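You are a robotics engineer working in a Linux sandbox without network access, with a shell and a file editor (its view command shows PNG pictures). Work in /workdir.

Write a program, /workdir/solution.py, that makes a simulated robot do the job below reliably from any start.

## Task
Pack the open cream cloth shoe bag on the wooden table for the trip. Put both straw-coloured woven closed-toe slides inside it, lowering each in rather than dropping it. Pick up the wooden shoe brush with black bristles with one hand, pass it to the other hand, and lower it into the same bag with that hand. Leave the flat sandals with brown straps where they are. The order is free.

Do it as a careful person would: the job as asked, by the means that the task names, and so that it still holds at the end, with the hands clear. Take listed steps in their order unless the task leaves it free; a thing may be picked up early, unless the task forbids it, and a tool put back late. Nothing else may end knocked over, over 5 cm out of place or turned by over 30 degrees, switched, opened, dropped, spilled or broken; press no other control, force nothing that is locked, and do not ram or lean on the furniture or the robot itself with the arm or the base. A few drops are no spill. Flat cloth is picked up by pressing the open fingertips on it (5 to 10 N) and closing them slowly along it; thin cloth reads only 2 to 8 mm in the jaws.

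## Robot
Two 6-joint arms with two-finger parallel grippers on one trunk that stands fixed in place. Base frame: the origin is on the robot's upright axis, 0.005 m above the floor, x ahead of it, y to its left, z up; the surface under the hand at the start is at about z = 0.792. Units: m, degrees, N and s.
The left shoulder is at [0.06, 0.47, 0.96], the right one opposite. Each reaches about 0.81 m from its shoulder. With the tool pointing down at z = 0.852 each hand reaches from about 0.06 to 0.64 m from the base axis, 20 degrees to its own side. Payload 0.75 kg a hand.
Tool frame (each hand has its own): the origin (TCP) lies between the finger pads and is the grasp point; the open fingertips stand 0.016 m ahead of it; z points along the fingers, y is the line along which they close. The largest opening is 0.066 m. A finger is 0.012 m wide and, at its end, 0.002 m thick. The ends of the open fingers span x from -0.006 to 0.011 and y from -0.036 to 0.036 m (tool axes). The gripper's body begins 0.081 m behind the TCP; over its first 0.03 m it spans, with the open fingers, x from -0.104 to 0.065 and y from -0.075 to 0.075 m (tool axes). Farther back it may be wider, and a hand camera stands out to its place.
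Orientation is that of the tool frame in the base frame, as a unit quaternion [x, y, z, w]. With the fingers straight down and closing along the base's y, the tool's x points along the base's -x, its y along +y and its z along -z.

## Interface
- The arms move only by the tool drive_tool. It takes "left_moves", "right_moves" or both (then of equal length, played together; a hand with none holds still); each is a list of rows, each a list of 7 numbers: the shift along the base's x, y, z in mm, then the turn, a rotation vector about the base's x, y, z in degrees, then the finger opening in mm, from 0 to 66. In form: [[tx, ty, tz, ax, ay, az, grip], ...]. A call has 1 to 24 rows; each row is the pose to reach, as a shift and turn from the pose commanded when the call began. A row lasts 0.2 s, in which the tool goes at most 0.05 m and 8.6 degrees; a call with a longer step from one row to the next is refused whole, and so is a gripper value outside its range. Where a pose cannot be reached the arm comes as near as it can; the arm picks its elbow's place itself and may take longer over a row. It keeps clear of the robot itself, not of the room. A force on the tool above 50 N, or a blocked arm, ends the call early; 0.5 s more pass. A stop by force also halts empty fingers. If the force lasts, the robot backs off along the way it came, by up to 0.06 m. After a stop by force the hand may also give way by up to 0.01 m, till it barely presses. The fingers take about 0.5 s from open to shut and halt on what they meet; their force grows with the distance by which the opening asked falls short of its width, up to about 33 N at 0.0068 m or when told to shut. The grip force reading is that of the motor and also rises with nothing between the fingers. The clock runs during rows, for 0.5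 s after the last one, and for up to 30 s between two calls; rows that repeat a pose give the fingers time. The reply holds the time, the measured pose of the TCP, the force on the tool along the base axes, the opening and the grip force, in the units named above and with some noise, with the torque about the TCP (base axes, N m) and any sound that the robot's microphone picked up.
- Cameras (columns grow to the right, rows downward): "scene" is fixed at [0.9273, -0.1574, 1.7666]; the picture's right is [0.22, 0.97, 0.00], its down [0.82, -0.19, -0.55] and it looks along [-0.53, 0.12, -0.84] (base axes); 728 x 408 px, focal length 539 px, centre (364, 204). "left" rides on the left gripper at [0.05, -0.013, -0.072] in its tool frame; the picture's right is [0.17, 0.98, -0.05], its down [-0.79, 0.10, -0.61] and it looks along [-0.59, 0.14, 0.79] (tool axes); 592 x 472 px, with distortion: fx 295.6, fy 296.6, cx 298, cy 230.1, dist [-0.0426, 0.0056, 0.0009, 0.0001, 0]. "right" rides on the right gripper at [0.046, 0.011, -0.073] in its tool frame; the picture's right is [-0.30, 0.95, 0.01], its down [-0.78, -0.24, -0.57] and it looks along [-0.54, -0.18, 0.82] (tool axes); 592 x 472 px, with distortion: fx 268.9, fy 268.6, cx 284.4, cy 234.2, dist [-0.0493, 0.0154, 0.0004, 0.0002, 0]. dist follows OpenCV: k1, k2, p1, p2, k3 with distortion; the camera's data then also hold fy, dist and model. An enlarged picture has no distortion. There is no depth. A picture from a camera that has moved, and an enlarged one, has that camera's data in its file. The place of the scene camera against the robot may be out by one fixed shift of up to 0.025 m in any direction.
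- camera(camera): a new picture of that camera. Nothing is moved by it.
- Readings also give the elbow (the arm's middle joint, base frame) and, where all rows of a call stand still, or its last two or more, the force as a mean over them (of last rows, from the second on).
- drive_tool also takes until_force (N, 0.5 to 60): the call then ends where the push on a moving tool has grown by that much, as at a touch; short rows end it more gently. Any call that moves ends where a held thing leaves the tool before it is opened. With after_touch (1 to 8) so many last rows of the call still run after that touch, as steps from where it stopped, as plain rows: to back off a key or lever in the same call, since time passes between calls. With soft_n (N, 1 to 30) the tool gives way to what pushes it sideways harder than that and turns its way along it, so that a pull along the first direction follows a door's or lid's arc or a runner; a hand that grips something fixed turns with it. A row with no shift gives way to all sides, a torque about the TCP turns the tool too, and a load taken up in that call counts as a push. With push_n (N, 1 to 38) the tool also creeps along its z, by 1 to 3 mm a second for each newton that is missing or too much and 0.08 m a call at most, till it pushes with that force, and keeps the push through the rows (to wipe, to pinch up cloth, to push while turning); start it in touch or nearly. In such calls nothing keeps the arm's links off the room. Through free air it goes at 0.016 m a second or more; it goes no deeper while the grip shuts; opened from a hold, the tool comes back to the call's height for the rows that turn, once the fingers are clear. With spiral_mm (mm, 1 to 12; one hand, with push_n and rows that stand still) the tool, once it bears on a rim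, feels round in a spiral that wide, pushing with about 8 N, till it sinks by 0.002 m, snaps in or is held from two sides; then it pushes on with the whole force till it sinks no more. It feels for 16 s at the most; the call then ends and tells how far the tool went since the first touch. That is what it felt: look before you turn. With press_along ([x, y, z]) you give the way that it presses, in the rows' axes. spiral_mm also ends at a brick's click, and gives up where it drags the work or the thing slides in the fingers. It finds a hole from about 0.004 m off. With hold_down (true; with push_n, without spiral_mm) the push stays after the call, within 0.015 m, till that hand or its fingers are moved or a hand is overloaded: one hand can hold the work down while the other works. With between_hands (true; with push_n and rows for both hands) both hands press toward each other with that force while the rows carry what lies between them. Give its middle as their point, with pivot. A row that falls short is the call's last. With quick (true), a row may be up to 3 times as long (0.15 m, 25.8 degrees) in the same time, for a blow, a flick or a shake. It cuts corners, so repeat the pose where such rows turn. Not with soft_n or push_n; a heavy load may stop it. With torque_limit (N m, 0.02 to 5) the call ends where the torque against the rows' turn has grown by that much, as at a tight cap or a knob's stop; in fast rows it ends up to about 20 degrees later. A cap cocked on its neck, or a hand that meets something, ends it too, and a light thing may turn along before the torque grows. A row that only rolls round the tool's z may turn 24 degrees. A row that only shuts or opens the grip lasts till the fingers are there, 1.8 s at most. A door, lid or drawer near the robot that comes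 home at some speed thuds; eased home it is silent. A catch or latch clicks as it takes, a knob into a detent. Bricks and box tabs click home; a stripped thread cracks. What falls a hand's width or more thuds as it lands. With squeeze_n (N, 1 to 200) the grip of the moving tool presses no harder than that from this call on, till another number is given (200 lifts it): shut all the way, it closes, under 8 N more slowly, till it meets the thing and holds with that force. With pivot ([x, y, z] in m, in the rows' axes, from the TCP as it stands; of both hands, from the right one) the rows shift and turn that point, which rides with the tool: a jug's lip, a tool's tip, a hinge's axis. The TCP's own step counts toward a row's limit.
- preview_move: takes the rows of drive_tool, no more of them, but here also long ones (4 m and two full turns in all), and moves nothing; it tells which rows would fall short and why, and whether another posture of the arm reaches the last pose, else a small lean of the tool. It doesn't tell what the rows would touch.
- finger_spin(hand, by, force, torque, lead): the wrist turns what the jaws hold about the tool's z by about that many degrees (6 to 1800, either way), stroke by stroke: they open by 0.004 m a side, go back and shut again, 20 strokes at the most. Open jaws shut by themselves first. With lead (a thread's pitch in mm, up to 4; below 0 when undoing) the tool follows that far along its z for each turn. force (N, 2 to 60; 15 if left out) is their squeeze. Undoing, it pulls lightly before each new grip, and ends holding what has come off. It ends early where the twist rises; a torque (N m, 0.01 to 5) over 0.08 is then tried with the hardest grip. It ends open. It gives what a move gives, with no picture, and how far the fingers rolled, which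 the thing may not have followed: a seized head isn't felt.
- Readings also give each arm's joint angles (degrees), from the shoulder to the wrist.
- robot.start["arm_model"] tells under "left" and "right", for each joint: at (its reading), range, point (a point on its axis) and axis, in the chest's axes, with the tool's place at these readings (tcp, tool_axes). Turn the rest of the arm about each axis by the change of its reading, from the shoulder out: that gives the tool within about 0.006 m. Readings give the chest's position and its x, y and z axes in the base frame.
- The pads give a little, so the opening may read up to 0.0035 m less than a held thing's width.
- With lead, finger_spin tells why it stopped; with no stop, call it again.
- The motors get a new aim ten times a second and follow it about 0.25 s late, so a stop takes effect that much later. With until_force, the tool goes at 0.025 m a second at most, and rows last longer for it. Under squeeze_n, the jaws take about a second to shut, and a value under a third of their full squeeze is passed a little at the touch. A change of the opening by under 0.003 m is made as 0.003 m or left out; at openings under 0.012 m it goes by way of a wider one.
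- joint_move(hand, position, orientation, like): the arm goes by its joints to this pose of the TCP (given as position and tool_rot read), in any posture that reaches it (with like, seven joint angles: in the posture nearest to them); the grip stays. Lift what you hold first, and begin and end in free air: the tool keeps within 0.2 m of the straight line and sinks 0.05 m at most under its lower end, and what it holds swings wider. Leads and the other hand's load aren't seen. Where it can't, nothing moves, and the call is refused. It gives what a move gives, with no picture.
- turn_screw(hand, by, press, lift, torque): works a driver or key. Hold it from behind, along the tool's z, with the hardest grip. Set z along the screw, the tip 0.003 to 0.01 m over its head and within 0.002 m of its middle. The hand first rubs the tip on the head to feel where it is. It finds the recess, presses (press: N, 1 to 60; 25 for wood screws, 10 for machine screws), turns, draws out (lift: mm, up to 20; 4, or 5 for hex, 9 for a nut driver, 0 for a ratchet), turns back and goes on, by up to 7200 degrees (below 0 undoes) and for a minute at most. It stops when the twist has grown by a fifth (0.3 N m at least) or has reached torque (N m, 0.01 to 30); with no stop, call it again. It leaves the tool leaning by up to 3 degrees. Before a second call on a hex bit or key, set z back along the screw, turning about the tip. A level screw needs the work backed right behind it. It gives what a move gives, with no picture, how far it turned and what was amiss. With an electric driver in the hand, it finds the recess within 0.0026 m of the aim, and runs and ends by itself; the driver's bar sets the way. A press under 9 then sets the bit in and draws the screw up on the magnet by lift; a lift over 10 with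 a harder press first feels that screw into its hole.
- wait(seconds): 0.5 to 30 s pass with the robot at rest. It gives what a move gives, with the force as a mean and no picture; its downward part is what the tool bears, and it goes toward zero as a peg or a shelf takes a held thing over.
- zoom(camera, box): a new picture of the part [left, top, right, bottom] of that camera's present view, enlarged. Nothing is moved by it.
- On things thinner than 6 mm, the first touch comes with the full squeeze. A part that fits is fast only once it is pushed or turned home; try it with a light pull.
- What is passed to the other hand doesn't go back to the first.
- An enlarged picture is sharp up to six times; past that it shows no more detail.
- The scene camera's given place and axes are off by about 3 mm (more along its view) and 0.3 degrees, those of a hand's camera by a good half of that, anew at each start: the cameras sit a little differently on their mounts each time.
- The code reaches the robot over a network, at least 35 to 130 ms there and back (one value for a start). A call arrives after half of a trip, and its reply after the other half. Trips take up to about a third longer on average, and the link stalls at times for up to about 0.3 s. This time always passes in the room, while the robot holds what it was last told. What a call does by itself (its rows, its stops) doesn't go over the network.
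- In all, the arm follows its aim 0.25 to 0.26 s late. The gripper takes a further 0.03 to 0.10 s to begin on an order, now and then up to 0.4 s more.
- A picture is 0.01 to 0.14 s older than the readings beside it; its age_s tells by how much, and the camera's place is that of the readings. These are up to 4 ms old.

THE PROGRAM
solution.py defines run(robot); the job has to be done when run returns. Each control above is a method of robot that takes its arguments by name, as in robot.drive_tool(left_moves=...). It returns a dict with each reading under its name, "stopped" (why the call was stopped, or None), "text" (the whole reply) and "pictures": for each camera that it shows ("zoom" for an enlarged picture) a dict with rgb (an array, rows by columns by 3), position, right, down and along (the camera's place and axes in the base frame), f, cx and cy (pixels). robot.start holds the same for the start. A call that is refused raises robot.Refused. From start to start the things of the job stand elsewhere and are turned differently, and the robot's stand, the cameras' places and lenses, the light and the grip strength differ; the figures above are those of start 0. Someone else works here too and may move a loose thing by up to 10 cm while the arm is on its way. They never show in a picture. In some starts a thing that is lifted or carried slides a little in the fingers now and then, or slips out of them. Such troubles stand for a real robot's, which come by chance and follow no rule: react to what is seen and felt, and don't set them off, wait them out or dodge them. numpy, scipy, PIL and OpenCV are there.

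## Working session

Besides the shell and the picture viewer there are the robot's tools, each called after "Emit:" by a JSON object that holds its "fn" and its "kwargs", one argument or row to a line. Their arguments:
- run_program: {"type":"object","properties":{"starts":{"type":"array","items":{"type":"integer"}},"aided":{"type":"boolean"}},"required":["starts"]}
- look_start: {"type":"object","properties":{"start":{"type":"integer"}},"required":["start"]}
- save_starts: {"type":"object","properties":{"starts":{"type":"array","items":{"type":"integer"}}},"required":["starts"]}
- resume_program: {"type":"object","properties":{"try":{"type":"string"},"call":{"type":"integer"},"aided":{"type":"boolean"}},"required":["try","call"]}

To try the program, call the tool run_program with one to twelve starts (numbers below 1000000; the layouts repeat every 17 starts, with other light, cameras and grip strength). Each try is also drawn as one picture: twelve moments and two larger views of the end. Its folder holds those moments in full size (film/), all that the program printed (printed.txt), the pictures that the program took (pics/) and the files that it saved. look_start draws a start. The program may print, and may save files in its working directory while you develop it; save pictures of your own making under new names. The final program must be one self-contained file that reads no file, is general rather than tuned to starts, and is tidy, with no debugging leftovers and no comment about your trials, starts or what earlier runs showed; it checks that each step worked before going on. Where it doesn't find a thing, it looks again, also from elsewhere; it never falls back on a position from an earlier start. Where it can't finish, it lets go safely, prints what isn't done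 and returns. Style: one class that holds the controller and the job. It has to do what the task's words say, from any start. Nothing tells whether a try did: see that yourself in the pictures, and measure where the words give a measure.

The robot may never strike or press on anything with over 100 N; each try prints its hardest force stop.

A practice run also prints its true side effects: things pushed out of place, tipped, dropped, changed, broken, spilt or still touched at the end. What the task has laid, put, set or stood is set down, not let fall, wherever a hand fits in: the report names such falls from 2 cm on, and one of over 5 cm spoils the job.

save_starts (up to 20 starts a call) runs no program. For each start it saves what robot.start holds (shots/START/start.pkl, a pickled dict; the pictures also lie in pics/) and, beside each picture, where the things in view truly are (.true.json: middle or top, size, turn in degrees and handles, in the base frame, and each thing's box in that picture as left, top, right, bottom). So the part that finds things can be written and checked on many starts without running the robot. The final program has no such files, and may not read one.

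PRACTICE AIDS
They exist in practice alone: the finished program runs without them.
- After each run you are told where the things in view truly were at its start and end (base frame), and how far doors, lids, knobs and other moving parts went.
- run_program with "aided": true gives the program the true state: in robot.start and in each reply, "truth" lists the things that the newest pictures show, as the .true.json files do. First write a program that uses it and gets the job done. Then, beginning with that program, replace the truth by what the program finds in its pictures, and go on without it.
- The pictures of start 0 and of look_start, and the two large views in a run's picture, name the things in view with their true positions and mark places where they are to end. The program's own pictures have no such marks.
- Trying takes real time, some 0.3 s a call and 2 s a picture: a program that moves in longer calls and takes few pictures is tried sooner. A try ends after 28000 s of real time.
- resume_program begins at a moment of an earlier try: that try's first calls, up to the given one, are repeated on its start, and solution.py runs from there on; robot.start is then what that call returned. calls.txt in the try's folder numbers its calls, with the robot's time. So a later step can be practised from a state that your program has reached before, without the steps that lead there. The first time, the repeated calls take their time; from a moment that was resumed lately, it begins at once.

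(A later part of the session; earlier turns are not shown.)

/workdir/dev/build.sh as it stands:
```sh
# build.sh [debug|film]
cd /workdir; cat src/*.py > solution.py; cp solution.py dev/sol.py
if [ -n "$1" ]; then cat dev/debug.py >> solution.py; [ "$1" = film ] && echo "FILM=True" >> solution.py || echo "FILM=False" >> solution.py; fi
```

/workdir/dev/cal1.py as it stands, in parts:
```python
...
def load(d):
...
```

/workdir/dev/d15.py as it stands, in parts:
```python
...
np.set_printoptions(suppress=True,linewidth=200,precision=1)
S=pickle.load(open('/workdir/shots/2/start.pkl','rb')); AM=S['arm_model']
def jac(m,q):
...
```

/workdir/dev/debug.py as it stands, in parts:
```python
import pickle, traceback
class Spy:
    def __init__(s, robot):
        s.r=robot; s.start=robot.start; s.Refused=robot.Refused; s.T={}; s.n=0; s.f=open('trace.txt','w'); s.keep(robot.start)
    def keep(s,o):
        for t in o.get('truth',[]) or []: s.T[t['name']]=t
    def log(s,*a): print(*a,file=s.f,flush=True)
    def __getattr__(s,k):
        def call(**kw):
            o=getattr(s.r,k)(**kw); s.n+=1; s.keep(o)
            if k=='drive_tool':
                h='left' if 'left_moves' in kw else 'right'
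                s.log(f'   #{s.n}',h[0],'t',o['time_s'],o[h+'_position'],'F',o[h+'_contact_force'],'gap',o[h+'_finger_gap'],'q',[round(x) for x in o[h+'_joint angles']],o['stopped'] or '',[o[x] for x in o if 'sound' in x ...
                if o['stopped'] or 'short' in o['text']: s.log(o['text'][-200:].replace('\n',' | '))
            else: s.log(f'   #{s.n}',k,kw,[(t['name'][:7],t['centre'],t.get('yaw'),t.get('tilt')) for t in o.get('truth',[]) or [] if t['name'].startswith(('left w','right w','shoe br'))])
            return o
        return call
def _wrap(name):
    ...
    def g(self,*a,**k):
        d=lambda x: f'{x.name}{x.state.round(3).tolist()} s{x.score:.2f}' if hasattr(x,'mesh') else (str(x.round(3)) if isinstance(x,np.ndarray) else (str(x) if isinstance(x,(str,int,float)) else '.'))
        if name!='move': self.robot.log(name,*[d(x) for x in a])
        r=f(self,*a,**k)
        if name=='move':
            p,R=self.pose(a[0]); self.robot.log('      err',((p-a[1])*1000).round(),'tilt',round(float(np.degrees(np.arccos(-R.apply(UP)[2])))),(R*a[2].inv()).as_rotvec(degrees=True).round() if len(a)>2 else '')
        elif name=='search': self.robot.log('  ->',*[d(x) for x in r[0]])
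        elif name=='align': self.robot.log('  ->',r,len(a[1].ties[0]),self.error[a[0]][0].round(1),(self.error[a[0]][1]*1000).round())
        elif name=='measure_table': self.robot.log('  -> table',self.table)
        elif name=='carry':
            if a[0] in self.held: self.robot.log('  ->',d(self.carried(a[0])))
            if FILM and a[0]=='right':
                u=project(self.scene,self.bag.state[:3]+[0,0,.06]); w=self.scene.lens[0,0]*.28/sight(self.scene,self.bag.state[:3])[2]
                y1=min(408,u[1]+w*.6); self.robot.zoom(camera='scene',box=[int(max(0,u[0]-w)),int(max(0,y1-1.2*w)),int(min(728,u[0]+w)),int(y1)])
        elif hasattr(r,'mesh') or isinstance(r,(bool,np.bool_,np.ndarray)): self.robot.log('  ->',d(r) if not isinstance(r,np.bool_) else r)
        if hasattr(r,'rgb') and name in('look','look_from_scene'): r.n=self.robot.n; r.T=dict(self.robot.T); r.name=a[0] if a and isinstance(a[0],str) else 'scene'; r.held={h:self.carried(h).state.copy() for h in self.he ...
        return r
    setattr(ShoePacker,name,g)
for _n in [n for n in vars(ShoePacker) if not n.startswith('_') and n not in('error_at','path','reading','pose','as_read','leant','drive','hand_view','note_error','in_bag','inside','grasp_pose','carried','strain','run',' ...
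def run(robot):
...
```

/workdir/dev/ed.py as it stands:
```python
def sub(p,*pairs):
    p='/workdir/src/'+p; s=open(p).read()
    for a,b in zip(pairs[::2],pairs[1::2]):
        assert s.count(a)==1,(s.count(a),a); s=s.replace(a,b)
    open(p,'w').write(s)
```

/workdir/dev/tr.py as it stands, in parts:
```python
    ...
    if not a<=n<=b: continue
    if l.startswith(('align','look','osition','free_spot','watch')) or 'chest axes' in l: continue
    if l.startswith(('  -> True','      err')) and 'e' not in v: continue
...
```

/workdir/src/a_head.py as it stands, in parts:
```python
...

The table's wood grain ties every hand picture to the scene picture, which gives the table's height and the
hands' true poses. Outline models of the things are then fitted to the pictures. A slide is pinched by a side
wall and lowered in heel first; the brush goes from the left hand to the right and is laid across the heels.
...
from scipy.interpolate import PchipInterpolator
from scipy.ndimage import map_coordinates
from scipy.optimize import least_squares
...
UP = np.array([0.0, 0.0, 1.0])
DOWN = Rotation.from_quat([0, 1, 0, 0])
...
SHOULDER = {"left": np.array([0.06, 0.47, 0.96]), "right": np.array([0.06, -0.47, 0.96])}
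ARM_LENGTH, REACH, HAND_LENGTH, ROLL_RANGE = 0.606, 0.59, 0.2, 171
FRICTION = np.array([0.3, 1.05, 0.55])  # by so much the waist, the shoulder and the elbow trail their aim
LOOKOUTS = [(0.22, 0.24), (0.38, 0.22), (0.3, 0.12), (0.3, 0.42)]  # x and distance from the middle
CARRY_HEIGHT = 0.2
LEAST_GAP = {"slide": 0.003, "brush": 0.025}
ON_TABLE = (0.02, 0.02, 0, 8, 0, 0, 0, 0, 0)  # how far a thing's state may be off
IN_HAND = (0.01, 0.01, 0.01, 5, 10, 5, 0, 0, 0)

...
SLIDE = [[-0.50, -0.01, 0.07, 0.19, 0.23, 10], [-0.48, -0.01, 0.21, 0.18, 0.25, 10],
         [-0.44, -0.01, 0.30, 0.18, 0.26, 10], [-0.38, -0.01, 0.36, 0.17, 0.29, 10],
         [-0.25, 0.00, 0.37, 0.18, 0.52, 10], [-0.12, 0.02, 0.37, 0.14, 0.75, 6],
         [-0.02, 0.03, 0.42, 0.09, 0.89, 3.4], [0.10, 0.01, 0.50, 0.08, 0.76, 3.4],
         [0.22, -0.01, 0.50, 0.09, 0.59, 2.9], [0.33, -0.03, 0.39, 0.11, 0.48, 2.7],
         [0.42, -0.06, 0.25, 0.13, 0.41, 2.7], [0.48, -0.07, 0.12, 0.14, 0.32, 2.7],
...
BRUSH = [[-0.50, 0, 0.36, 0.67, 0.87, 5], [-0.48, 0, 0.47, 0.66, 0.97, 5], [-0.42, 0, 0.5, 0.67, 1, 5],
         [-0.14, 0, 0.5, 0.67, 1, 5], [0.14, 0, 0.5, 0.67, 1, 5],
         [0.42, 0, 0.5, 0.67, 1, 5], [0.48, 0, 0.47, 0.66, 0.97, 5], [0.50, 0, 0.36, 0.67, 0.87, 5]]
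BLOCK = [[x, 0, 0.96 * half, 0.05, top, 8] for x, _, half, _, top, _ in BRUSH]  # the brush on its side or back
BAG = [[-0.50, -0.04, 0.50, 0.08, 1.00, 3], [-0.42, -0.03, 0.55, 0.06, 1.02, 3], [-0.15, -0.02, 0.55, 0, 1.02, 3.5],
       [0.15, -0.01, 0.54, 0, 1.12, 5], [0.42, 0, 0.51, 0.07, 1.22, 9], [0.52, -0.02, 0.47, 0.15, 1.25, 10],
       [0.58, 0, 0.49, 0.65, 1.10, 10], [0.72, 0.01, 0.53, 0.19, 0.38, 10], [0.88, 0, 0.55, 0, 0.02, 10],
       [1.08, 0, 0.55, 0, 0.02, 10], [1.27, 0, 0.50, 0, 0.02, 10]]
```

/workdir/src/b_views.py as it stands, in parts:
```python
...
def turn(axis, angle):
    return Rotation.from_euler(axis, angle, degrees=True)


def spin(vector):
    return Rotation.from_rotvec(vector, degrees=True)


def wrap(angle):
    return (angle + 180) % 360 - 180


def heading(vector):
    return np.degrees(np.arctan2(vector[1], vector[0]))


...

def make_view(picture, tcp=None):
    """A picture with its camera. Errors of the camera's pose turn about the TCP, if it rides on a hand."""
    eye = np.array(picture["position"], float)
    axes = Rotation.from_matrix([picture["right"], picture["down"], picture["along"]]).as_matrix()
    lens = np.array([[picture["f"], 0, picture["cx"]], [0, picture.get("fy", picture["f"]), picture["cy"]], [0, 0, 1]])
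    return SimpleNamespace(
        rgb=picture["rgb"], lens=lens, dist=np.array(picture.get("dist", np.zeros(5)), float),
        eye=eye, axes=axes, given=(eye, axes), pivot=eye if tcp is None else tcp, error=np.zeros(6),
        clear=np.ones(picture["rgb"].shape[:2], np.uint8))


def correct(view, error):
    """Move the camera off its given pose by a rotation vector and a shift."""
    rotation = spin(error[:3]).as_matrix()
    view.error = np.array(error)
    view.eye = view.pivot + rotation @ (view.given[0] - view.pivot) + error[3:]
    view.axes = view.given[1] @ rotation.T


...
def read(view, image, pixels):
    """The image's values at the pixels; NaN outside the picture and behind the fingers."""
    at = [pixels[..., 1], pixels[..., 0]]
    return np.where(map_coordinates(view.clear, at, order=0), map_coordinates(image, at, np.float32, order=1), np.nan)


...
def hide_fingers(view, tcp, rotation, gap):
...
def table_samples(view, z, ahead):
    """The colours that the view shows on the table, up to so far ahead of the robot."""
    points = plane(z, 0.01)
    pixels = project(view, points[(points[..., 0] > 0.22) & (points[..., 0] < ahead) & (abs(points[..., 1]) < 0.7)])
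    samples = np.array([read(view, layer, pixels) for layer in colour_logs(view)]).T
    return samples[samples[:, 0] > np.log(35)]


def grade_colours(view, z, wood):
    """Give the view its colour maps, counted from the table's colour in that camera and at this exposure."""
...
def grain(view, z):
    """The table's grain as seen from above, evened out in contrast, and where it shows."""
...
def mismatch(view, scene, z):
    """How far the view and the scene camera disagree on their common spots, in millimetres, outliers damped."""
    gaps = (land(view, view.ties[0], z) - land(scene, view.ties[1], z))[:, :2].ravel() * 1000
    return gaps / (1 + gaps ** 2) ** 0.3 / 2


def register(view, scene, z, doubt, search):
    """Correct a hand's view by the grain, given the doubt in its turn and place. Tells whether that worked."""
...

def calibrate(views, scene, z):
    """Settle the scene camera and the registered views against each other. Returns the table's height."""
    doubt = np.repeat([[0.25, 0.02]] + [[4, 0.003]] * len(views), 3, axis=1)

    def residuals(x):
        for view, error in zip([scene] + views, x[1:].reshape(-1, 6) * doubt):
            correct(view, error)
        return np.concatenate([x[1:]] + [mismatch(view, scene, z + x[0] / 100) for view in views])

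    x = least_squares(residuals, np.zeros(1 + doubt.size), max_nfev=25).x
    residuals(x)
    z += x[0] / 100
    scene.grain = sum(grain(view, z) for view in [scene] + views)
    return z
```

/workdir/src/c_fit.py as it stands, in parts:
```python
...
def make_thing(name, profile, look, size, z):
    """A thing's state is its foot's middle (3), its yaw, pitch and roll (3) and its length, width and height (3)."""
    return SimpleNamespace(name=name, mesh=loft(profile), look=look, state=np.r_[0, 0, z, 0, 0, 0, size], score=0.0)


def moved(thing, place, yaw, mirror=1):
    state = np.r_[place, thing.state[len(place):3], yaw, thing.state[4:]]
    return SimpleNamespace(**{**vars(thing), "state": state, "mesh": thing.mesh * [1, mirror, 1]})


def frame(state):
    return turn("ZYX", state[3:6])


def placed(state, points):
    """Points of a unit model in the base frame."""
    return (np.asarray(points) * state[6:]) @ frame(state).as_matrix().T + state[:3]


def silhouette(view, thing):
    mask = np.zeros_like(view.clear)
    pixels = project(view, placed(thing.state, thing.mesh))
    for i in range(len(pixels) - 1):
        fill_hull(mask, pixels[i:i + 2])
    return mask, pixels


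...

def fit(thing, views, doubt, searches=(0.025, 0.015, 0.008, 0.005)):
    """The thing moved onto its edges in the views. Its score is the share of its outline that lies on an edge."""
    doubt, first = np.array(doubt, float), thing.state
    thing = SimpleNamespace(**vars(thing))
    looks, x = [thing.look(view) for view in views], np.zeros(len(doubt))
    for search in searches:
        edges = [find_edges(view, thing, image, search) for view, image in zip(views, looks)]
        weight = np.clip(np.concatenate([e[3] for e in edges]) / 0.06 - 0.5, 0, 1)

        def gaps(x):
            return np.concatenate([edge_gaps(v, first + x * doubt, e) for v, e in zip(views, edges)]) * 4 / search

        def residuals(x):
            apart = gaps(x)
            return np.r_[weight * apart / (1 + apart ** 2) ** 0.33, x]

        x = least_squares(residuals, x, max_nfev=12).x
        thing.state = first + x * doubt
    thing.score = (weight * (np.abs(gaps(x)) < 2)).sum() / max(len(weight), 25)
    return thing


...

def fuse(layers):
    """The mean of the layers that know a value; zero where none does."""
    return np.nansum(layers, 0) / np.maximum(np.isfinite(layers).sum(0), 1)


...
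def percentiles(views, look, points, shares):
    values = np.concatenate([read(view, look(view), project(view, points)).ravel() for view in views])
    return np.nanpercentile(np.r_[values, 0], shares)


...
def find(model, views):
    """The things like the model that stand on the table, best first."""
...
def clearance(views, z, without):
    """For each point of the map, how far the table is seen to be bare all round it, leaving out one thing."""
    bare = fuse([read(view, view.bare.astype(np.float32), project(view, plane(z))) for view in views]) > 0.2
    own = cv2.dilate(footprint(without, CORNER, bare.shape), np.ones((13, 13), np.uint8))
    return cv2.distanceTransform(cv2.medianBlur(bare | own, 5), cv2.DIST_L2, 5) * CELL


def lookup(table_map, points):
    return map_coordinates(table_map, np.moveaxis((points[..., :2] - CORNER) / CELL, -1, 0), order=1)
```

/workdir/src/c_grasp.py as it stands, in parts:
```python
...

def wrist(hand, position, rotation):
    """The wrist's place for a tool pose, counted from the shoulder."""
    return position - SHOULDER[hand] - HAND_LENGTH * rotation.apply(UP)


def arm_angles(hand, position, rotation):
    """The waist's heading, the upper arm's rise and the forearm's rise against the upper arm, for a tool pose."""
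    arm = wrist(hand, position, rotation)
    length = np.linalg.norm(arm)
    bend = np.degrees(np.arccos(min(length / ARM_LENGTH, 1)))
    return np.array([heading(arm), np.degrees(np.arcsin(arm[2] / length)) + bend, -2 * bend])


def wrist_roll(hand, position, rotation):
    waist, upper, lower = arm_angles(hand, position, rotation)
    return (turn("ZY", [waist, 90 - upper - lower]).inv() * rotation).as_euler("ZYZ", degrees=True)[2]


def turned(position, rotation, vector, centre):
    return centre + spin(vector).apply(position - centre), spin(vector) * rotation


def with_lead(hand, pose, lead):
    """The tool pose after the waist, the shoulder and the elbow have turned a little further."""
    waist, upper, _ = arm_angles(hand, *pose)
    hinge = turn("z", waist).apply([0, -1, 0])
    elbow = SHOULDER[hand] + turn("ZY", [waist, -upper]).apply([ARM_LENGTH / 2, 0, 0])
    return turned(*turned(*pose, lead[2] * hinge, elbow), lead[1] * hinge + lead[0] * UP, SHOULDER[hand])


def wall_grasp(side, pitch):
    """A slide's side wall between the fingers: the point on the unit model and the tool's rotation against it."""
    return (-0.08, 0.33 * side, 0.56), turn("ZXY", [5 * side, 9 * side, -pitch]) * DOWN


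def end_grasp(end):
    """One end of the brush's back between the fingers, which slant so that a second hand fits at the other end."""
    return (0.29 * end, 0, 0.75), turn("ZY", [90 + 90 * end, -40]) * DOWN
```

```bash
cd /workdir && cp -r src dev/src_v1 && cd dev && python - <<'E'
from ed import sub
sub('a_head.py',
'''from scipy.ndimage import map_coordinates''','''from scipy.ndimage import gaussian_filter, map_coordinates''',
'''ARM_LENGTH, REACH, HAND_LENGTH, ROLL_RANGE = 0.606, 0.59, 0.2, 171
''','''ARM_LENGTH, HAND_LENGTH, ROLL_RANGE = 0.606, 0.2, 172
EASY_REACH, FULL_REACH = 0.555, 0.585  # from the shoulder to the wrist
JOINT_DOUBT = np.array([0.8, 0.5, 0, 0.7, 2.5, 1.5, 2.5])  # how far each joint's reading may be off
''',
'''LOOKOUTS = [(0.22, 0.24), (0.38, 0.22), (0.3, 0.12), (0.3, 0.42)]  # x and distance from the middle
''','''
# Stands of a hand: x, distance from the middle, height over the table, turn toward the middle, camera's nod.
ASIDE = (0.26, 0.42, 0.33, 11, 0)
LOOKOUTS = [[(0.22, 0.24, 0.32, 11, 0), (0.38, 0.2, 0.32, 11, 0)], [(0.3, 0.08, 0.3, 11, 0), (0.36, 0.42, 0.33, 0, 20)]]
POSTURES = [(0.3, 0.2, 0.3, -60, 25), (0.3, 0.05, 0.2, 90, 0), (0.45, 0.12, 0.29, 168, 33)]

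''',
'''ON_TABLE = (0.02, 0.02, 0, 8, 0, 0, 0, 0, 0)  # how far a thing's state may be off
''','''NEAR, FAR = 1, -1  # the bag's two lanes
ON_TABLE = (0.02, 0.02, 0, 8, 0, 0, 0, 0, 0)  # how far a thing's state may be off
''',
'''The table's wood grain ties every hand picture to the scene picture, which gives the table's height and the
hands' true poses.''','''The table's wood grain ties the hands' pictures to the scene picture, which gives the table's height and the
joints' errors.''')
s=open('../src/b_views.py').read(); i=s.index('def calibrate(')
s=s[:i]+'''def calibrate(views, scene, z):
    """Settle the scene camera and the registered views together. Returns the table's height and the joints' errors."""
    doubt = np.repeat([[0.25, 0.02]] + [[0.2, 0.0015]] * len(views), 3, axis=1)

    def apply(x):
        offsets = dict(zip(SHOULDER, x[1:15].reshape(2, 7) * JOINT_DOUBT))
        errors = [np.zeros(6)] + [view.jacobian @ offsets[view.camera] for view in views]
        for view, error in zip([scene] + views, errors + x[15:].reshape(-1, 6) * doubt):
            correct(view, error)
        return z + x[0] / 100, offsets

    def residuals(x):
        height = apply(x)[0]
        return np.concatenate([x[1:]] + [mismatch(view, scene, height) for view in views])

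    table, offsets = apply(least_squares(residuals, np.zeros(15 + doubt.size), max_nfev=25).x)
    scene.grain = sum(grain(view, table) for view in [scene] + views)
    return table, offsets


'''
open('../src/b_views.py','w').write(s)
sub('b_views.py','def make_view(picture, tcp=None):','def make_view(camera, picture, tcp=None):',
'''        rgb=picture["rgb"], lens=lens''','''        camera=camera, rgb=picture["rgb"], lens=lens''')
sub('c_fit.py','''def fuse(layers):''','''def own_colours(view, thing):
    """The thing's usual look, helped by the colours that are commoner within its outline than round it."""
    within = silhouette(view, thing)[0]
    around = cv2.dilate(within, np.ones((61, 61), np.uint8)) - within
    bins = np.clip(np.stack([6 * view.light, 40 * view.red, 30 * view.yellow]) + 16, 0, 31).astype(int)
    shares = []
    for mask in (within * view.clear > 0, around * view.clear > 0):
        counts = np.histogramdd(bins[:, mask].T, 32, [(0, 32)] * 3)[0]
        shares.append(gaussian_filter(counts / max(mask.sum(), 1), 0.7))
    return 0.24 * (shares[0] / (sum(shares) + 1e-5))[tuple(bins)] + 0.5 * thing.look(view)


def fuse(layers):''',
'''def fit(thing, views, doubt, searches=(0.025, 0.015, 0.008, 0.005)):''','''def fit(thing, views, doubt, searches=(0.025, 0.015, 0.008, 0.005), looks=None):''',
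'''    looks, x = [thing.look(view) for view in views], np.zeros(len(doubt))''','''    looks, x = looks or [thing.look(view) for view in views], np.zeros(len(doubt))''')
sub('c_grasp.py','''def wrist(hand, position, rotation):''','''def jacobian(arm, angles):
    """The tool's turn and shift for one degree of each joint."""
    points, axes = np.array([*arm["point"], arm["tcp"]]), np.array(arm["axis"])
    for i, angle in enumerate(np.subtract(angles, arm["at"])):
        rotation = spin(angle * axes[i])
        points[i:], axes[i:] = points[i] + rotation.apply(points[i:] - points[i]), rotation.apply(axes[i:])
    return np.c_[axes, np.radians(np.cross(axes, points[-1] - points[:-1]))].T


def wrist(hand, position, rotation):''')
E
cat > ../src/d_job.py <<'E'
# ---------------------------------------------------------------- the controller and the job

class ShoePacker:
    """Poses are pairs of a position and a rotation. A step that fails raises RuntimeError and is tried again."""

    def __init__(self, robot):
        self.robot, self.now = robot, robot.start
        self.opening = {hand: 66 for hand in SHOULDER}
        self.offsets = {hand: np.zeros(7) for hand in SHOULDER}  # the joints' true angles against their readings
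        self.lead = {hand: np.zeros(3) for hand in SHOULDER}
        self.reach = FULL_REACH
        self.table = min(self.now[hand + "_position"][2] for hand in SHOULDER) - 0.3  # until it is measured
        self.scene = self.bag = self.room = None
        self.wood, self.held, self.models = {}, {}, []
        self.brush_hand = "left"

    # ------------------------------------------------------------ moving

    def reading(self, hand):
        return np.array(self.now[hand + "_position"]), Rotation.from_quat(self.now[hand + "_tool_rot"])

    def jacobian(self, hand):
        return jacobian(self.robot.start["arm_model"][hand], self.now[hand + "_joint angles"])

    def error_at(self, hand, position):
        """The tool's true turn and shift against its readings, were the arm swung toward that position."""
        swing = heading(position - SHOULDER[hand]) - heading(self.reading(hand)[0] - SHOULDER[hand])
        return turn("z", swing).apply((self.jacobian(hand) @ self.offsets[hand]).reshape(2, 3))

    def pose(self, hand):
        position, rotation = self.reading(hand)
        twist, shift = self.error_at(hand, position)
        return position + shift, spin(twist) * rotation

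    def as_read(self, hand, position, rotation):
        twist, shift = self.error_at(hand, position)
        return position - shift, spin(-twist) * rotation

    def leant(self, hand, position, rotation, axis=None, pivot=None):
        """The pose leant outward just so far that the arm reaches it, and the angle of that lean."""
        outward = np.cross(position - SHOULDER[hand], UP)
        axis = outward / np.linalg.norm(outward) if axis is None else axis * np.copysign(1, axis @ outward)
        pivot = position if pivot is None else pivot
        for lean in range(56):
            pose = turned(position, rotation, axis * lean, pivot)
            if np.linalg.norm(wrist(hand, *pose)) < self.reach:
                break
        return *pose, lean

    def drive(self, hand, rows):
        """Play the rows and make sure that what was held still is. Tells whether they ran to their end."""
        self.now = self.robot.drive_tool(**{hand + "_moves": [[*map(float, row), self.opening[hand]] for row in rows]})
        if self.now["stopped"]:
            self.lead[hand] = np.zeros(3)
        for holder, thing in list(self.held.items()):
            if self.now[holder + "_finger_gap"] < LEAST_GAP[thing.name]:
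                del self.held[holder]
                raise RuntimeError(f"the {thing.name} is not in the {holder} hand")
        return not self.now["stopped"]

    def grip(self, hand, opening):
        self.opening[hand] = min(opening, 66)
        self.drive(hand, np.zeros((3, 6)))

    def path(self, hand, position, rotation, pace):
        """Poses, as they will be read, on the straight way to a true pose, rolling as the wrist's range allows."""
        position, rotation = self.as_read(hand, *self.leant(hand, position, rotation)[:2])
        start, attitude = self.reading(hand)
        swing = Rotation.align_vectors([rotation.apply(UP)], [attitude.apply(UP)])[0]
        roll = ((swing * attitude).inv() * rotation).as_rotvec(degrees=True)[2]
        first, last = wrist_roll(hand, start, attitude), wrist_roll(hand, position, rotation)
        if abs(first + wrap(last - first)) < ROLL_RANGE + 15:
            last = first + wrap(last - first)
        waist = heading(wrist(hand, position, rotation)) - heading(wrist(hand, start, attitude))
        roll += 360 * round((last - first - waist - roll) / 360) + np.clip(last, -ROLL_RANGE, ROLL_RANGE) - last
        swing = swing.as_rotvec(degrees=True)
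        count = max(np.linalg.norm(position - start) / 0.022, np.hypot(roll, np.linalg.norm(swing)) / 4.7) / pace
        shares = (1 - np.cos(np.linspace(0, np.pi, max(int(count) + 2, 5)))) / 2
        return [(start + share * (position - start), spin(share * swing) * attitude * turn("z", share * roll))
                for share in shares]

    def travel(self, hand, path):
        """Follow a path. The joints' aims run ahead by as much as their friction holds them back."""
        first, aims = self.lead[hand], path[:1]
        for pose, change in zip(path[1:], np.diff([arm_angles(hand, *pose) for pose in path], axis=0)):
            change = np.clip(5 * change, -0.7 * FRICTION, 0.7 * FRICTION)
            self.lead[hand] = np.clip(self.lead[hand] + change, -FRICTION, FRICTION)
            aims.append(with_lead(hand, pose, self.lead[hand] - first))
        return all(self.drive(hand, [row_between(aims[i], aim) for aim in aims[i + 1:i + 25]])
                   for i in range(0, len(aims) - 1, 24))

    def move(self, hand, position, rotation=None, pace=1.0):
        """Go to a true pose. A stretched arm's friction reads as a force; stopped so, it goes on slower and bent more."""
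        rotation = self.pose(hand)[1] if rotation is None else rotation
        for _ in range(5):
            if self.travel(hand, self.path(hand, position, rotation, pace)):
                return
            if np.linalg.norm(wrist(hand, *self.reading(hand))) < EASY_REACH:
                break
            self.reach, pace = max(self.reach - 0.01, EASY_REACH), min(pace, 0.3)
        raise RuntimeError(f"the {hand} arm {self.now['stopped']}")

    def rise(self, hand, height=CARRY_HEIGHT):
        position = self.pose(hand)[0]
        if position[2] < self.table + height - 0.02:
            self.move(hand, np.r_[position[:2], self.table + height], pace=0.6)

    def stand(self, hand, x, y, height, yaw, nod):
        """Take an empty hand to one of its stands."""
        side = np.sign(SHOULDER[hand][1])
        position = np.array([x, side * y, self.table + height])
        if np.linalg.norm(self.pose(hand)[0] - position) > 0.03 or self.opening[hand] < 66:
            self.rise(hand)
            self.opening[hand] = 66
            self.move(hand, position, turn("ZY", [-side * yaw, nod]) * DOWN)

    def park(self, hand):
        """Take an empty hand aside, gaining height over the table's middle first."""
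        if self.pose(hand)[0][2] < self.table + 0.26:
            self.stand(hand, *LOOKOUTS[0][0])
        self.stand(hand, *ASIDE)

    # ------------------------------------------------------------ seeing

    def picture(self, camera):
        picture = self.robot.camera(camera=camera)["pictures"][camera]
        if camera == "scene":
            return make_view(camera, picture)
        position, rotation = self.reading(camera)
        view = make_view(camera, picture, position)
        view.jacobian = self.jacobian(camera)
        hide_fingers(view, position, rotation, self.now[camera + "_finger_gap"])
        return view

    def look(self, camera):
        view = self.picture(camera)
        correct(view, self.scene.error if camera == "scene" else view.jacobian @ self.offsets[camera])
        grade_colours(view, self.table, self.wood[camera])
        return view

    def tour(self, stands, take):
        """A view by each hand from each of the stands, and last one by the scene camera."""
        views = []
        for hand in SHOULDER:
            for stand in stands:
                self.stand(hand, *stand)
                views.append(take(hand))
            self.park(hand)
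        return views + [take("scene")]

    def measure_table(self):
        """Find the table's height and colour, the joints' errors and the scene camera's true pose."""
        *views, scene = every = self.tour(LOOKOUTS[0] + POSTURES + LOOKOUTS[1], self.picture)
        for camera in (*SHOULDER, "scene"):
            samples = [table_samples(view, self.table, 0.5) for view in every if view.camera == camera]
            self.wood[camera] = np.median(np.concatenate(samples), 0)
        for view in every:
            grade_colours(view, self.table, self.wood[view.camera])
        scene.bare = (scene.gold < 0.2) & (scene.light > -1)  # the grain shows in glare too
        scene.grain, tied = grain(scene, self.table), {}
        for i, view in list(enumerate(views)) * 2:
            if i not in tied and register(view, scene, self.table, (4, 0.04), 0.07) and len(view.ties[0]) > 45:
                scene.grain += grain(view, self.table)
                tied[i] = view
        tied, table = list(tied.values()), self.table
        for _ in range(3):
            if len({view.camera for view in tied}) < 2:
                raise RuntimeError("the table's grain is not seen by both hands")
            table, offsets = calibrate(tied, scene, table)
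            for view in views:
                correct(view, view.jacobian @ offsets[view.camera])
            tied = [view for view in views if register(view, scene, table, (1.2, 0.006), 0.025)]
        self.scene, self.table, self.offsets = scene, table, offsets
        self.models = [make_thing(name, profile, look, np.multiply(size, table / 0.8), table)
                       for name, profile, look, size in (("bag", BAG, cream, (0.3, 0.21, 0.1)),
                                                         ("slide", SLIDE, straw, (0.27, 0.092, 0.064)),
                                                         ("brush", BRUSH, straw, (0.149, 0.045, 0.042)),
                                                         ("brush", BLOCK, bristly, (0.149, 0.045, 0.042)))]

    def search(self, name, count=1):
        """So many things of that kind outside the bag, looked for from further stands until they are found."""
        views = []
        for stands in (*LOOKOUTS, POSTURES):
            views += self.tour(stands, self.look)
            found = [thing for model in self.models if model.name == name for thing in find(model, views)
                     if name == "bag" or not self.inside(thing)]
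            if len(found) >= count:
                break
        if not found:
            raise RuntimeError(f"no {name} is seen on the table")
        return found[:count], views

    def follow(self, thing, views, doubt, limit=np.inf):
        """The thing as the views show it, provided that it has not moved by more than the limit."""
        seen = fit(thing, views, doubt, looks=[own_colours(view, thing) for view in views])
        if seen.score < 0.5 or np.linalg.norm(seen.state[:3] - thing.state[:3]) > limit:
            raise RuntimeError(f"the {thing.name} is no longer where it was")
        return seen

    def watch(self, point):
        """The left hand's view of a point, from the side."""
        position = np.r_[0.28, max(point[1] + 0.36, 0), self.table + 0.32]
        self.move("left", position, turn("ZY", [heading(point - position), -40]) * DOWN)
        return self.look("left")

    def free_spot(self):
        """The roomiest place on the table that both hands reach."""
        spots = np.array(list(product(np.arange(0.26, 0.41, 0.01), np.arange(-0.06, 0.07, 0.02), [self.table])))
        room = np.min([lookup(self.room, spots + [0, y, 0]) for y in np.linspace(-0.1, 0.1, 5)], 0)
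        return spots[np.argmax(np.minimum(room, 0.1) - 0.1 * np.abs(spots[:, 1]) - 0.02 * spots[:, 0])]

    # ------------------------------------------------------------ taking, carrying and setting down

    def grasp_pose(self, hand, thing, grasp):
        return self.leant(hand, placed(thing.state, grasp[0]), frame(thing.state) * grasp[1])

    def strain(self, hand, thing, grasp):
        """By how many degrees the arm falls short of a grasp."""
        position, rotation, lean = self.grasp_pose(hand, thing, grasp)
        roll = abs(wrist_roll(hand, *self.as_read(hand, position, rotation)))
        return lean + max(0, roll - ROLL_RANGE) + roll / 180

    def note_hold(self, hand, thing):
        position, rotation = self.pose(hand)
        back = frame(thing.state).inv()
        thing.hold = back.apply(position - thing.state[:3]), back * rotation
        self.held[hand] = thing

    def carried(self, hand):
        """The held thing where the hand has it now."""
        thing, (position, rotation) = self.held[hand], self.pose(hand)
        rotation = rotation * thing.hold[1].inv()
        thing.state = np.r_[position - rotation.apply(thing.hold[0]), rotation.as_euler("ZYX", degrees=True),
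                            thing.state[6:]]
        return thing

    def close_on(self, hand, thing, grasp):
        """Go the last bit in short steps, which takes out the joints' lag, and shut the fingers."""
        position, rotation, _ = self.grasp_pose(hand, thing, grasp)
        for back in (0.035, 0.01, 0):
            self.move(hand, position - back * rotation.apply(UP), rotation, pace=0.4)
        if np.linalg.norm(self.pose(hand)[0] - position) > 0.008:
            raise RuntimeError(f"the {hand} hand does not get to the {thing.name}")
        self.note_hold(hand, moved(thing, [], thing.state[3]))
        point, attitude = self.held[hand].hold
        square = Rotation.align_vectors([grasp[1].apply([0, 1, 0])], [attitude.apply([0, 1, 0])])[0]
        self.held[hand].hold = point, square * attitude
        self.grip(hand, 0)

    def pick(self, hand, thing, grasp):
        """Take a thing off the table, looking at it all the way down."""
        self.stand(hand, *LOOKOUTS[0][0])
        for offset, limit in (([0.05, 0, -0.13], np.inf), ([0.02, 0, -0.05], 0.012), ([0, 0, -0.025], 0.012)):
            position, rotation, _ = self.grasp_pose(hand, thing, grasp)
            self.move(hand, position + rotation.apply(offset) + 0.03 * UP, rotation)
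            thing = self.follow(thing, [self.look(hand)], ON_TABLE, limit)
        self.opening[hand] = 42 if thing.name == "slide" else 66
        self.close_on(hand, thing, grasp)
        self.rise(hand)

    def carry(self, hand, place, rotation, point=(0, 0, 0), pace=0.7):
        """Bring a point of the held thing's underside to a place; leant for the arm's reach, it goes no lower."""
        thing = self.held[hand]
        position = place + rotation.apply(thing.hold[0] - np.multiply(point, thing.state[6:]))
        axis = rotation.apply([1, 0, 0]) if thing.name == "slide" else None
        position, attitude, _ = self.leant(hand, position, rotation * thing.hold[1], axis, place)
        corners = (np.array(list(product((-0.5, 0.5), (-0.42, 0.42), [0]))) - point) * thing.state[6:]
        dip = (attitude * thing.hold[1].inv()).apply(corners)[:, 2].min()
        self.move(hand, position - dip * UP, attitude, pace)

    def withdraw(self, hand):
        """Open the fingers a little and draw them back."""
        self.grip(hand, 1000 * self.now[hand + "_finger_gap"] + 20)
        position, rotation = self.pose(hand)
        self.move(hand, position - 0.06 * rotation.apply(UP) + 0.03 * UP, pace=0.4)

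    def let_go(self, hand):
        del self.held[hand]
        self.withdraw(hand)
        self.park(hand)

    def laid_out(self, thing):
        """The thing where both hands reach it: a slide's toe and the brush's first end point to the left."""
        return moved(thing, self.free_spot(), 90 if thing.name == "slide" else -90)

    def lay_on_table(self, hand):
        spot, yaw = np.split(self.laid_out(self.held[hand]).state[:4], [3])
        self.rise(hand)
        self.move(hand, spot + CARRY_HEIGHT * UP + SHOULDER[hand] * [0, 0.2, 0], pace=0.7)
        for height, pace in ((0.14, 0.7), (0.03, 0.6), (-0.002, 0.3)):
            self.carry(hand, spot + height * UP, turn("z", yaw[0]), pace=pace)
        self.let_go(hand)

    def bring_within_reach(self, thing, hands):
        if thing.name == "slide":
            grasps = [wall_grasp(side, pitch) for side in (1, -1) for pitch in (0, 15, -15)]
        else:
            grasps = [((0, 0, 0.75), turn("y", pitch) * DOWN) for pitch in (0, 20, -20)]
        grasps += [(point, rotation * turn("z", 180)) for point, rotation in grasps]
        hand, grasp = min(product(hands, grasps), key=lambda way: sum(
            self.strain(way[0], where, way[1]) for where in (thing, self.laid_out(thing))))
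        self.pick(hand, thing, grasp)
        self.lay_on_table(hand)

    # ------------------------------------------------------------ the bag

    def in_bag(self, points):
        """Points in the bag's axes, as shares of its size."""
        return frame(self.bag.state).inv().apply(np.reshape(points, (-1, 3)) - self.bag.state[:3]) / self.bag.state[6:]

    def inside(self, thing):
        return (np.abs(self.in_bag(placed(thing.state, thing.mesh))) < [0.56, 0.58, 1.15]).all(1).mean() > 0.9

    def near_side(self):
        return np.sign(self.in_bag(SHOULDER["right"])[0, 1])

    def bag_point(self, shares):
        """From the middle of the bag's floor: toward its flap, toward the robot and up, as shares of its size."""
        return placed(self.bag.state, np.multiply(shares, [1, self.near_side(), 1]))

    def look_into_bag(self):
        self.move("right", self.bag.state[:3] + [-0.12, -0.02, 0.29], turn("ZY", [168, 35]) * DOWN)
        view = self.look("right")
        self.park("right")
        return view

    def find_bag(self):
        (self.bag,), views = self.search("bag")
        self.bag = fit(self.bag, views + [self.look_into_bag()], np.r_[ON_TABLE[:6], 0.01 * self.bag.state[6:]])

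    def straw_in_bag(self, view, along, across, height, share):
        """That percentile of the straw colour over a patch of the bag."""
        patch = list(product(np.linspace(*along, 25), np.linspace(*across, 15), [height]))
        return percentiles([view], straw, self.bag_point(patch), share)

    def slide_packed(self, lane):
        view = self.look_into_bag()
        seen = fit(self.bag, [view, self.look("scene")], ON_TABLE)
        if seen.score < 0.3 or np.linalg.norm(seen.state[:3] - self.bag.state[:3]) > 0.02:
            self.find_bag()
            view = self.look_into_bag()
        cloth = self.straw_in_bag(view, (0.45, 0.6), (-0.3, 0.3), 0.9, 50)
        return self.straw_in_bag(view, (-0.1, 0.2), (0.15 * lane, 0.3 * lane), 0.3, 60) > cloth + 0.07

    def brush_packed(self):
        """Once the brush has changed hands, its dark bristles must show in the bag."""
        if self.brush_hand == "left":
            return False
        return self.straw_in_bag(self.look_into_bag(), (-0.45, 0.1), (-0.35, 0.3), 0.4, 4) < -0.03

    # ------------------------------------------------------------ the job

    def take_slide(self, count):
        """The right hand takes the handiest slide by the wall that will lie away from the robot in the bag."""
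        grasps = [wall_grasp(-self.near_side(), pitch) for pitch in (12, 6, 18, 0)]
        for _ in range(2):
            slides, views = self.search("slide", count)
            strain, slide, grasp = min(((self.strain("right", slide, grasp) + i, slide, grasp)
                                        for slide in slides for i, grasp in enumerate(grasps)), key=lambda way: way[0])
            self.room = clearance(views, self.table, slide)
            if strain < 16:
                return self.pick("right", slide, grasp)
            self.bring_within_reach(slide, SHOULDER)
        raise RuntimeError("the slide is out of the right hand's reach")

    def inspect_slide(self):
        """See how the slide hangs in the right hand."""
        slide = self.carried("right")
        views = [self.watch(slide.state[:3]), self.look("scene")]
        seen = self.follow(fit(slide, views, IN_HAND, [0.035, 0.02]), views, IN_HAND)
        self.note_hold("right", seen)
        if np.hypot(*wrap(seen.state[3:5] - slide.state[3:5])) > 14:
            raise RuntimeError("the slide has turned in the fingers")

    def pack_slide(self, lane):
        """Heel first down the middle of the opening, then level and sideways into the lane."""
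        self.take_slide(2 if lane == NEAR else 1)
        front, level = self.bag_point([0, 1.15, 0]), frame(self.bag.state)
        self.move("right", front + CARRY_HEIGHT * UP, pace=0.7)
        self.carry("right", front + 0.16 * UP, level)
        self.inspect_slide()
        end = -0.5 * self.held["right"].state[6] / self.bag.state[6] - 0.015
        entry, lower = (0, 0.05) if lane == NEAR else (-0.14, -0.21)
        for heel, slant, pace in (((-0.2, entry, 1.5), 18, 0.7), ((-0.23, entry, 0.65), 25, 0.5),
                                  ((end + 0.02, entry, 0.35), 22, 0.4), ((end, lower, 0.22), 10, 0.4),
                                  ((end, 0.23 * lane, 0), 0, 0.3)):
            self.carry("right", self.bag_point(heel), level * turn("y", -slant), (-0.5, 0, 0), pace)
        self.let_go("right")

    def take_brush(self, hand):
        """Take the brush by one end, from the side where there is room for the hand."""
        grasp = end_grasp(-1 if hand == "left" else 1)
        for _ in range(2):
            (brush,), views = self.search("brush")
            self.room = clearance(views, self.table, brush)
            ways = [moved(brush, [], brush.state[3] % 180 - about) for about in (180, 0)]
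            for brush in ways:
                position, rotation, _ = self.grasp_pose(hand, brush, grasp)
                body = position - np.outer([0.08, 0.14, 0.2], rotation.apply(UP))
                outward = (position - SHOULDER[hand])[:2] @ rotation.apply(UP)[:2] > 0
                if outward and self.strain(hand, brush, grasp) < 12 and lookup(self.room, body).min() > 0.06:
                    return self.pick(hand, brush, grasp)
            self.bring_within_reach(ways[0], [hand])
        raise RuntimeError("there is no room to take the brush")

    def pass_brush(self):
        """The left hand holds the brush out over the table, and lets go once the right one has the other end."""
        spot = self.free_spot()
        for height in (0.16, 0.05):
            self.carry("left", spot + height * UP, turn("z", -90))
        self.stand("right", *LOOKOUTS[0][0])
        for back in (0.2, 0.09):
            position, rotation, _ = self.grasp_pose("right", self.carried("left"), end_grasp(1))
            self.move("right", position - back * rotation.apply(UP), rotation)
        brush = self.follow(self.carried("left"), [self.look("left"), self.look("right")], IN_HAND)
        self.note_hold("left", brush)
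        self.close_on("right", brush, end_grasp(1))
        self.brush_hand = "right"
        self.let_go("left")

    def pack_brush(self):
        self.take_brush(self.brush_hand)
        if self.brush_hand == "left":
            self.pass_brush()
        self.rise("right")
        across = frame(self.bag.state) * turn("z", 90 * self.near_side())
        for along, height, pace in ((-0.15, 1.6, 0.7), (-0.18, 0.7, 0.5), (-0.23, 0.33, 0.3)):
            self.carry("right", self.bag_point([along, -0.07, height]), across, pace=pace)
        self.let_go("right")

    def clear_hands(self):
        """Set down whatever is held and take both hands aside."""
        if len(self.held) == 2:
            self.let_go("right" if self.brush_hand == "left" else "left")
        for hand in sorted(SHOULDER, key=lambda hand: hand in self.held):
            if hand in self.held:
                self.lay_on_table(hand)
            elif self.pose(hand)[0][2] < self.table + 0.12:
                self.withdraw(hand)
            self.park(hand)

    def persist(self, label, step, done, *arguments):
        """Take a step until its result is seen. Tells whether it is."""
        for tries_left in range(5, -1, -1):
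            try:
                self.clear_hands()
                if done(*arguments):
                    return True
                if tries_left:
                    step(*arguments)
            except (RuntimeError, self.robot.Refused) as trouble:
                print(f"While {label}: {trouble}")
        print(f"Not done: {label}")
        return False

    def run(self):
        if (self.persist("measuring the table", self.measure_table, lambda: self.models)
                and self.persist("finding the bag", self.find_bag, lambda: self.bag)):
            self.persist("packing the first slide", self.pack_slide, self.slide_packed, NEAR)
            self.persist("packing the second slide", self.pack_slide, self.slide_packed, FAR)
            self.persist("packing the brush", self.pack_brush, self.brush_packed)
        else:
            print("Not done: packing the slides and the brush")
        self.persist("clearing the hands", self.clear_hands, lambda: not self.held)


def run(robot):
    ShoePacker(robot).run()
E
python - <<'E'
s=open('/workdir/dev/debug.py').read()
s=s.replace("s.r=robot; s.start=robot.start;","s.r=robot; s.start=dict(robot.start); s.start.setdefault('arm_model',_AM);")
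s=s.replace("name in('look','look_from_scene')","name=='picture'").replace("r.name=a[0] if a and isinstance(a[0],str) else 'scene';","r.name=a[0]; r.q=self.now.get(a[0]+'_joint angles');")
s=s.replace("self.robot.log('  -> table',self.table)","self.robot.log('  -> table',self.table,{h:o.round(1).tolist() for h,o in self.offsets.items()})")
s=s.replace("isinstance(r,(bool,np.bool_,np.ndarray))","isinstance(r,(bool,np.bool_,np.ndarray,np.floating))").replace("not isinstance(r,np.bool_)","not isinstance(r,(np.bool_,np.floating))")
s=s.replace("'hand_view','note_error',","'jacobian','travel','near_side','bag_point','stand','tour','laid_out','free_spot','look',")
import pickle
s=s.replace("class Spy:","_AM="+repr(pickle.load(open('/workdir/shots/2/start.pkl','rb'))['arm_model'])+"\nclass Spy:")
open('/workdir/dev/debug.py','w').write(s)
s=open('/workdir/dev/tr.py').read().replace("'align','look',","'align','look','picture','withdraw',"); open('/workdir/dev/tr.py','w').write(s)
E
sh build.sh film
cat > d21.py <<'E'
from shape import *
for d in sorted(glob.glob('/workdir/runs/'+sys.argv[1])):
    R=pickle.load(open(d+'/views.pkl','rb')); z=R['table']; bag=R['bag']; j=ShoePacker.__new__(ShoePacker); j.bag=SimpleNamespace(state=bag); o=''
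    for v in R['views']:
        if v.name=='right' and np.linalg.norm(v.pivot-bag[:3]-[-.13,-.01,.29])<.05 and v.axes[0,1]>.5:
            grade_colours(v,z,v.wood); c=j.straw_in_bag(v,(0.45, 0.6), (-0.3, 0.3), 0.9, 50)
            o+=' | %.2f %.2f b%.2f'%(*[j.straw_in_bag(v, (-0.1, 0.2), (0.15 * l, 0.3 * l), 0.3, 60)-c for l in(1,-1)],j.straw_in_bag(v,(-0.45, 0.1), (-0.35, 0.3), 0.4, 4))
    print(d[-7:],o)
E
python d21.py '01[67]_*'
```

```text
_start1 
_start8 
_start9 
start10 
start11 
start12 
start13 
start15 
start16 
_start2 
_start3 
_start4 
_start5 
_start6 
_start7 
```

```bash
cd /workdir/dev && python - <<'E'
from ed import sub
sub('c_grasp.py','''def with_lead(''','''def row_between(start, end):
    return np.r_[1000 * (end[0] - start[0]), (end[1] * start[1].inv()).as_rotvec(degrees=True)]


def with_lead(''')
E
sh build.sh film; sed -i 's/v.axes\[0,1\]>.5/v.axes[0,1]<-.5/' d21.py; python d21.py '01[67]_*'
```

```text
_start1  | 0.01 -0.02 b0.22 | 0.01 0.17 b0.23 | 0.16 0.16 b0.18
_start8  | 0.01 -0.00 b0.18 | 0.00 0.17 b0.18 | 0.16 0.18 b0.16 | 0.15 0.17 b-0.15
_start9  | 0.04 -0.00 b0.16 | 0.02 0.26 b0.12 | 0.24 0.33 b0.11 | 0.27 0.33 b-0.14
start10  | 0.03 -0.02 b0.23 | 0.03 0.17 b0.25 | 0.17 0.17 b0.24
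start11  | 0.07 -0.02 b0.01 | 0.08 0.33 b0.09
start12  | -0.01 -0.01 b0.16 | -0.01 0.18 b0.17 | 0.17 0.21 b0.13 | 0.17 0.20 b-0.15
start13  | 0.01 0.01 b0.22 | 0.01 0.21 b0.23 | 0.20 0.20 b0.23 | 0.20 0.20 b-0.15
start15  | 0.03 0.00 b0.12
start16  | 0.02 -0.01 b0.25 | 0.02 0.15 b0.25 | 0.15 0.15 b0.21 | 0.16 0.16 b-0.15
_start2  | 0.01 0.01 b0.25 | -0.01 0.11 b0.23 | 0.00 -0.11 b0.23
_start3  | 0.00 -0.01 b0.11 | 0.00 0.21 b0.12 | 0.23 0.25 b0.12 | 0.21 0.26 b-0.15
_start4  | 0.03 -0.02 b0.21 | 0.03 0.22 b0.21 | 0.21 0.21 b0.20 | 0.22 0.22 b-0.15
_start5  | 0.01 -0.01 b0.23 | 0.02 0.18 b0.26 | 0.20 0.20 b0.17 | 0.20 0.20 b-0.11
_start6  | 0.04 -0.02 b0.17 | 0.04 0.21 b0.19 | 0.23 0.23 b0.18 | 0.22 0.22 b-0.15
_start7  | 0.00 -0.02 b0.22 | -0.05 0.11 b0.23 | 0.14 0.14 b0.16 | 0.16 0.16 b-0.12
```

```bash
cd /workdir/dev && python - <<'E'
from ed import sub
s=open('../src/d_job.py').read().replace('straw_in_bag','gold_in_bag').replace("percentiles([view], straw, self.bag_point","percentiles([view], lambda view: view.gold, self.bag_point").replace("of the straw colour over","of the golden hue over").replace("0.3, 60) > cloth + 0.07","0.3, 70) > cloth + 0.13")
open('../src/d_job.py','w').write(s)
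E
sh build.sh film; sed -i 's/straw_in_bag/gold_in_bag/g; s/0.3, 60/0.3, 70/' d21.py; python d21.py '01[67]_*' | cut -c1-100
```

```text
_start1  | 0.03 -0.02 b0.13 | 0.03 0.32 b0.16 | 0.29 0.32 b0.15
_start8  | 0.03 -0.00 b0.11 | 0.02 0.27 b0.10 | 0.22 0.27 b0.12 | 0.19 0.27 b-0.19
_start9  | 0.05 -0.00 b0.08 | 0.04 0.33 b0.04 | 0.33 0.41 b0.04 | 0.34 0.42 b-0.08
start10  | 0.04 -0.02 b0.14 | 0.04 0.37 b0.15 | 0.35 0.37 b0.15
start11  | 0.08 -0.02 b-0.06 | 0.09 0.53 b0.01
start12  | 0.02 -0.01 b0.09 | 0.02 0.23 b0.10 | 0.22 0.26 b0.10 | 0.21 0.25 b-0.27
start13  | 0.02 0.00 b0.14 | 0.02 0.27 b0.15 | 0.24 0.28 b0.16 | 0.25 0.27 b-0.15
start15  | 0.05 0.00 b0.04
start16  | 0.03 -0.01 b0.16 | 0.03 0.34 b0.18 | 0.33 0.34 b0.18 | 0.32 0.33 b-0.24
_start2  | 0.02 0.01 b0.20 | -0.00 0.32 b0.18 | 0.11 -0.19 b0.18
_start3  | 0.01 -0.01 b0.04 | 0.01 0.44 b0.05 | 0.33 0.44 b0.06 | 0.32 0.43 b-0.24
_start4  | 0.05 -0.02 b0.12 | 0.04 0.34 b0.12 | 0.32 0.35 b0.13 | 0.33 0.35 b-0.24
_start5  | 0.03 -0.01 b0.14 | 0.03 0.26 b0.16 | 0.26 0.27 b0.15 | 0.25 0.26 b-0.05
_start6  | 0.06 -0.02 b0.08 | 0.05 0.42 b0.10 | 0.38 0.43 b0.10 | 0.39 0.42 b-0.21
_start7  | 0.02 -0.02 b0.16 | -0.06 0.24 b0.19 | 0.27 0.28 b0.13 | 0.26 0.28 b-0.05
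```

Emit:
{"fn": "resume_program", "kwargs": {
  "try": "016_start1",
  "call": 122,
  "aided": true
}}

```text
start 1: the program ran to its end; ended at 496 s after 124 calls; force stops 0; side effects: none; picture: runs/020_start1/film.png
truly, at the start (base frame, m): left woven slide middle [0.316, -0.109, 0.77], turned -33.0 degrees; shoe bag middle [0.569, -0.05, 0.771]; right woven slide middle [0.32, 0.059, 0.77], turned 170.0 degrees; shoe brush middle [0.497, 0.3, 0.758], turned -152.0 degrees
truly, at the end (base frame, m): left woven slide middle [0.618, -0.138, 0.77], turned 92.0 degrees; shoe bag middle [0.568, -0.052, 0.771]; right woven slide middle [0.529, -0.141, 0.77], turned 92.0 degrees; shoe brush middle [0.58, -0.22, 0.781], turned -6.0 degrees; left sandal plait middle [0.524, -0.375, 0.751], its own corners [[0.52, -0.431, 0.75], [0.536, -0.43, 0.75], [0.532, -0.375, 0.75], [0.515, -0.376, 0.75]], 77% lying open; right sandal plait middle [0.528, -0.556, 0.751], its own corners [[0.539, -0.5, 0.75], [0.522, -0.499, 0.75], [0.52, -0.554, 0.75], [0.536, -0.555, 0.75]], 75% lying open
truly, parts that move: wash case lid turns from 0 (shut) to 110 (open) degrees: -0 at the start, -0 to -0 on the way, -0 at the end
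```

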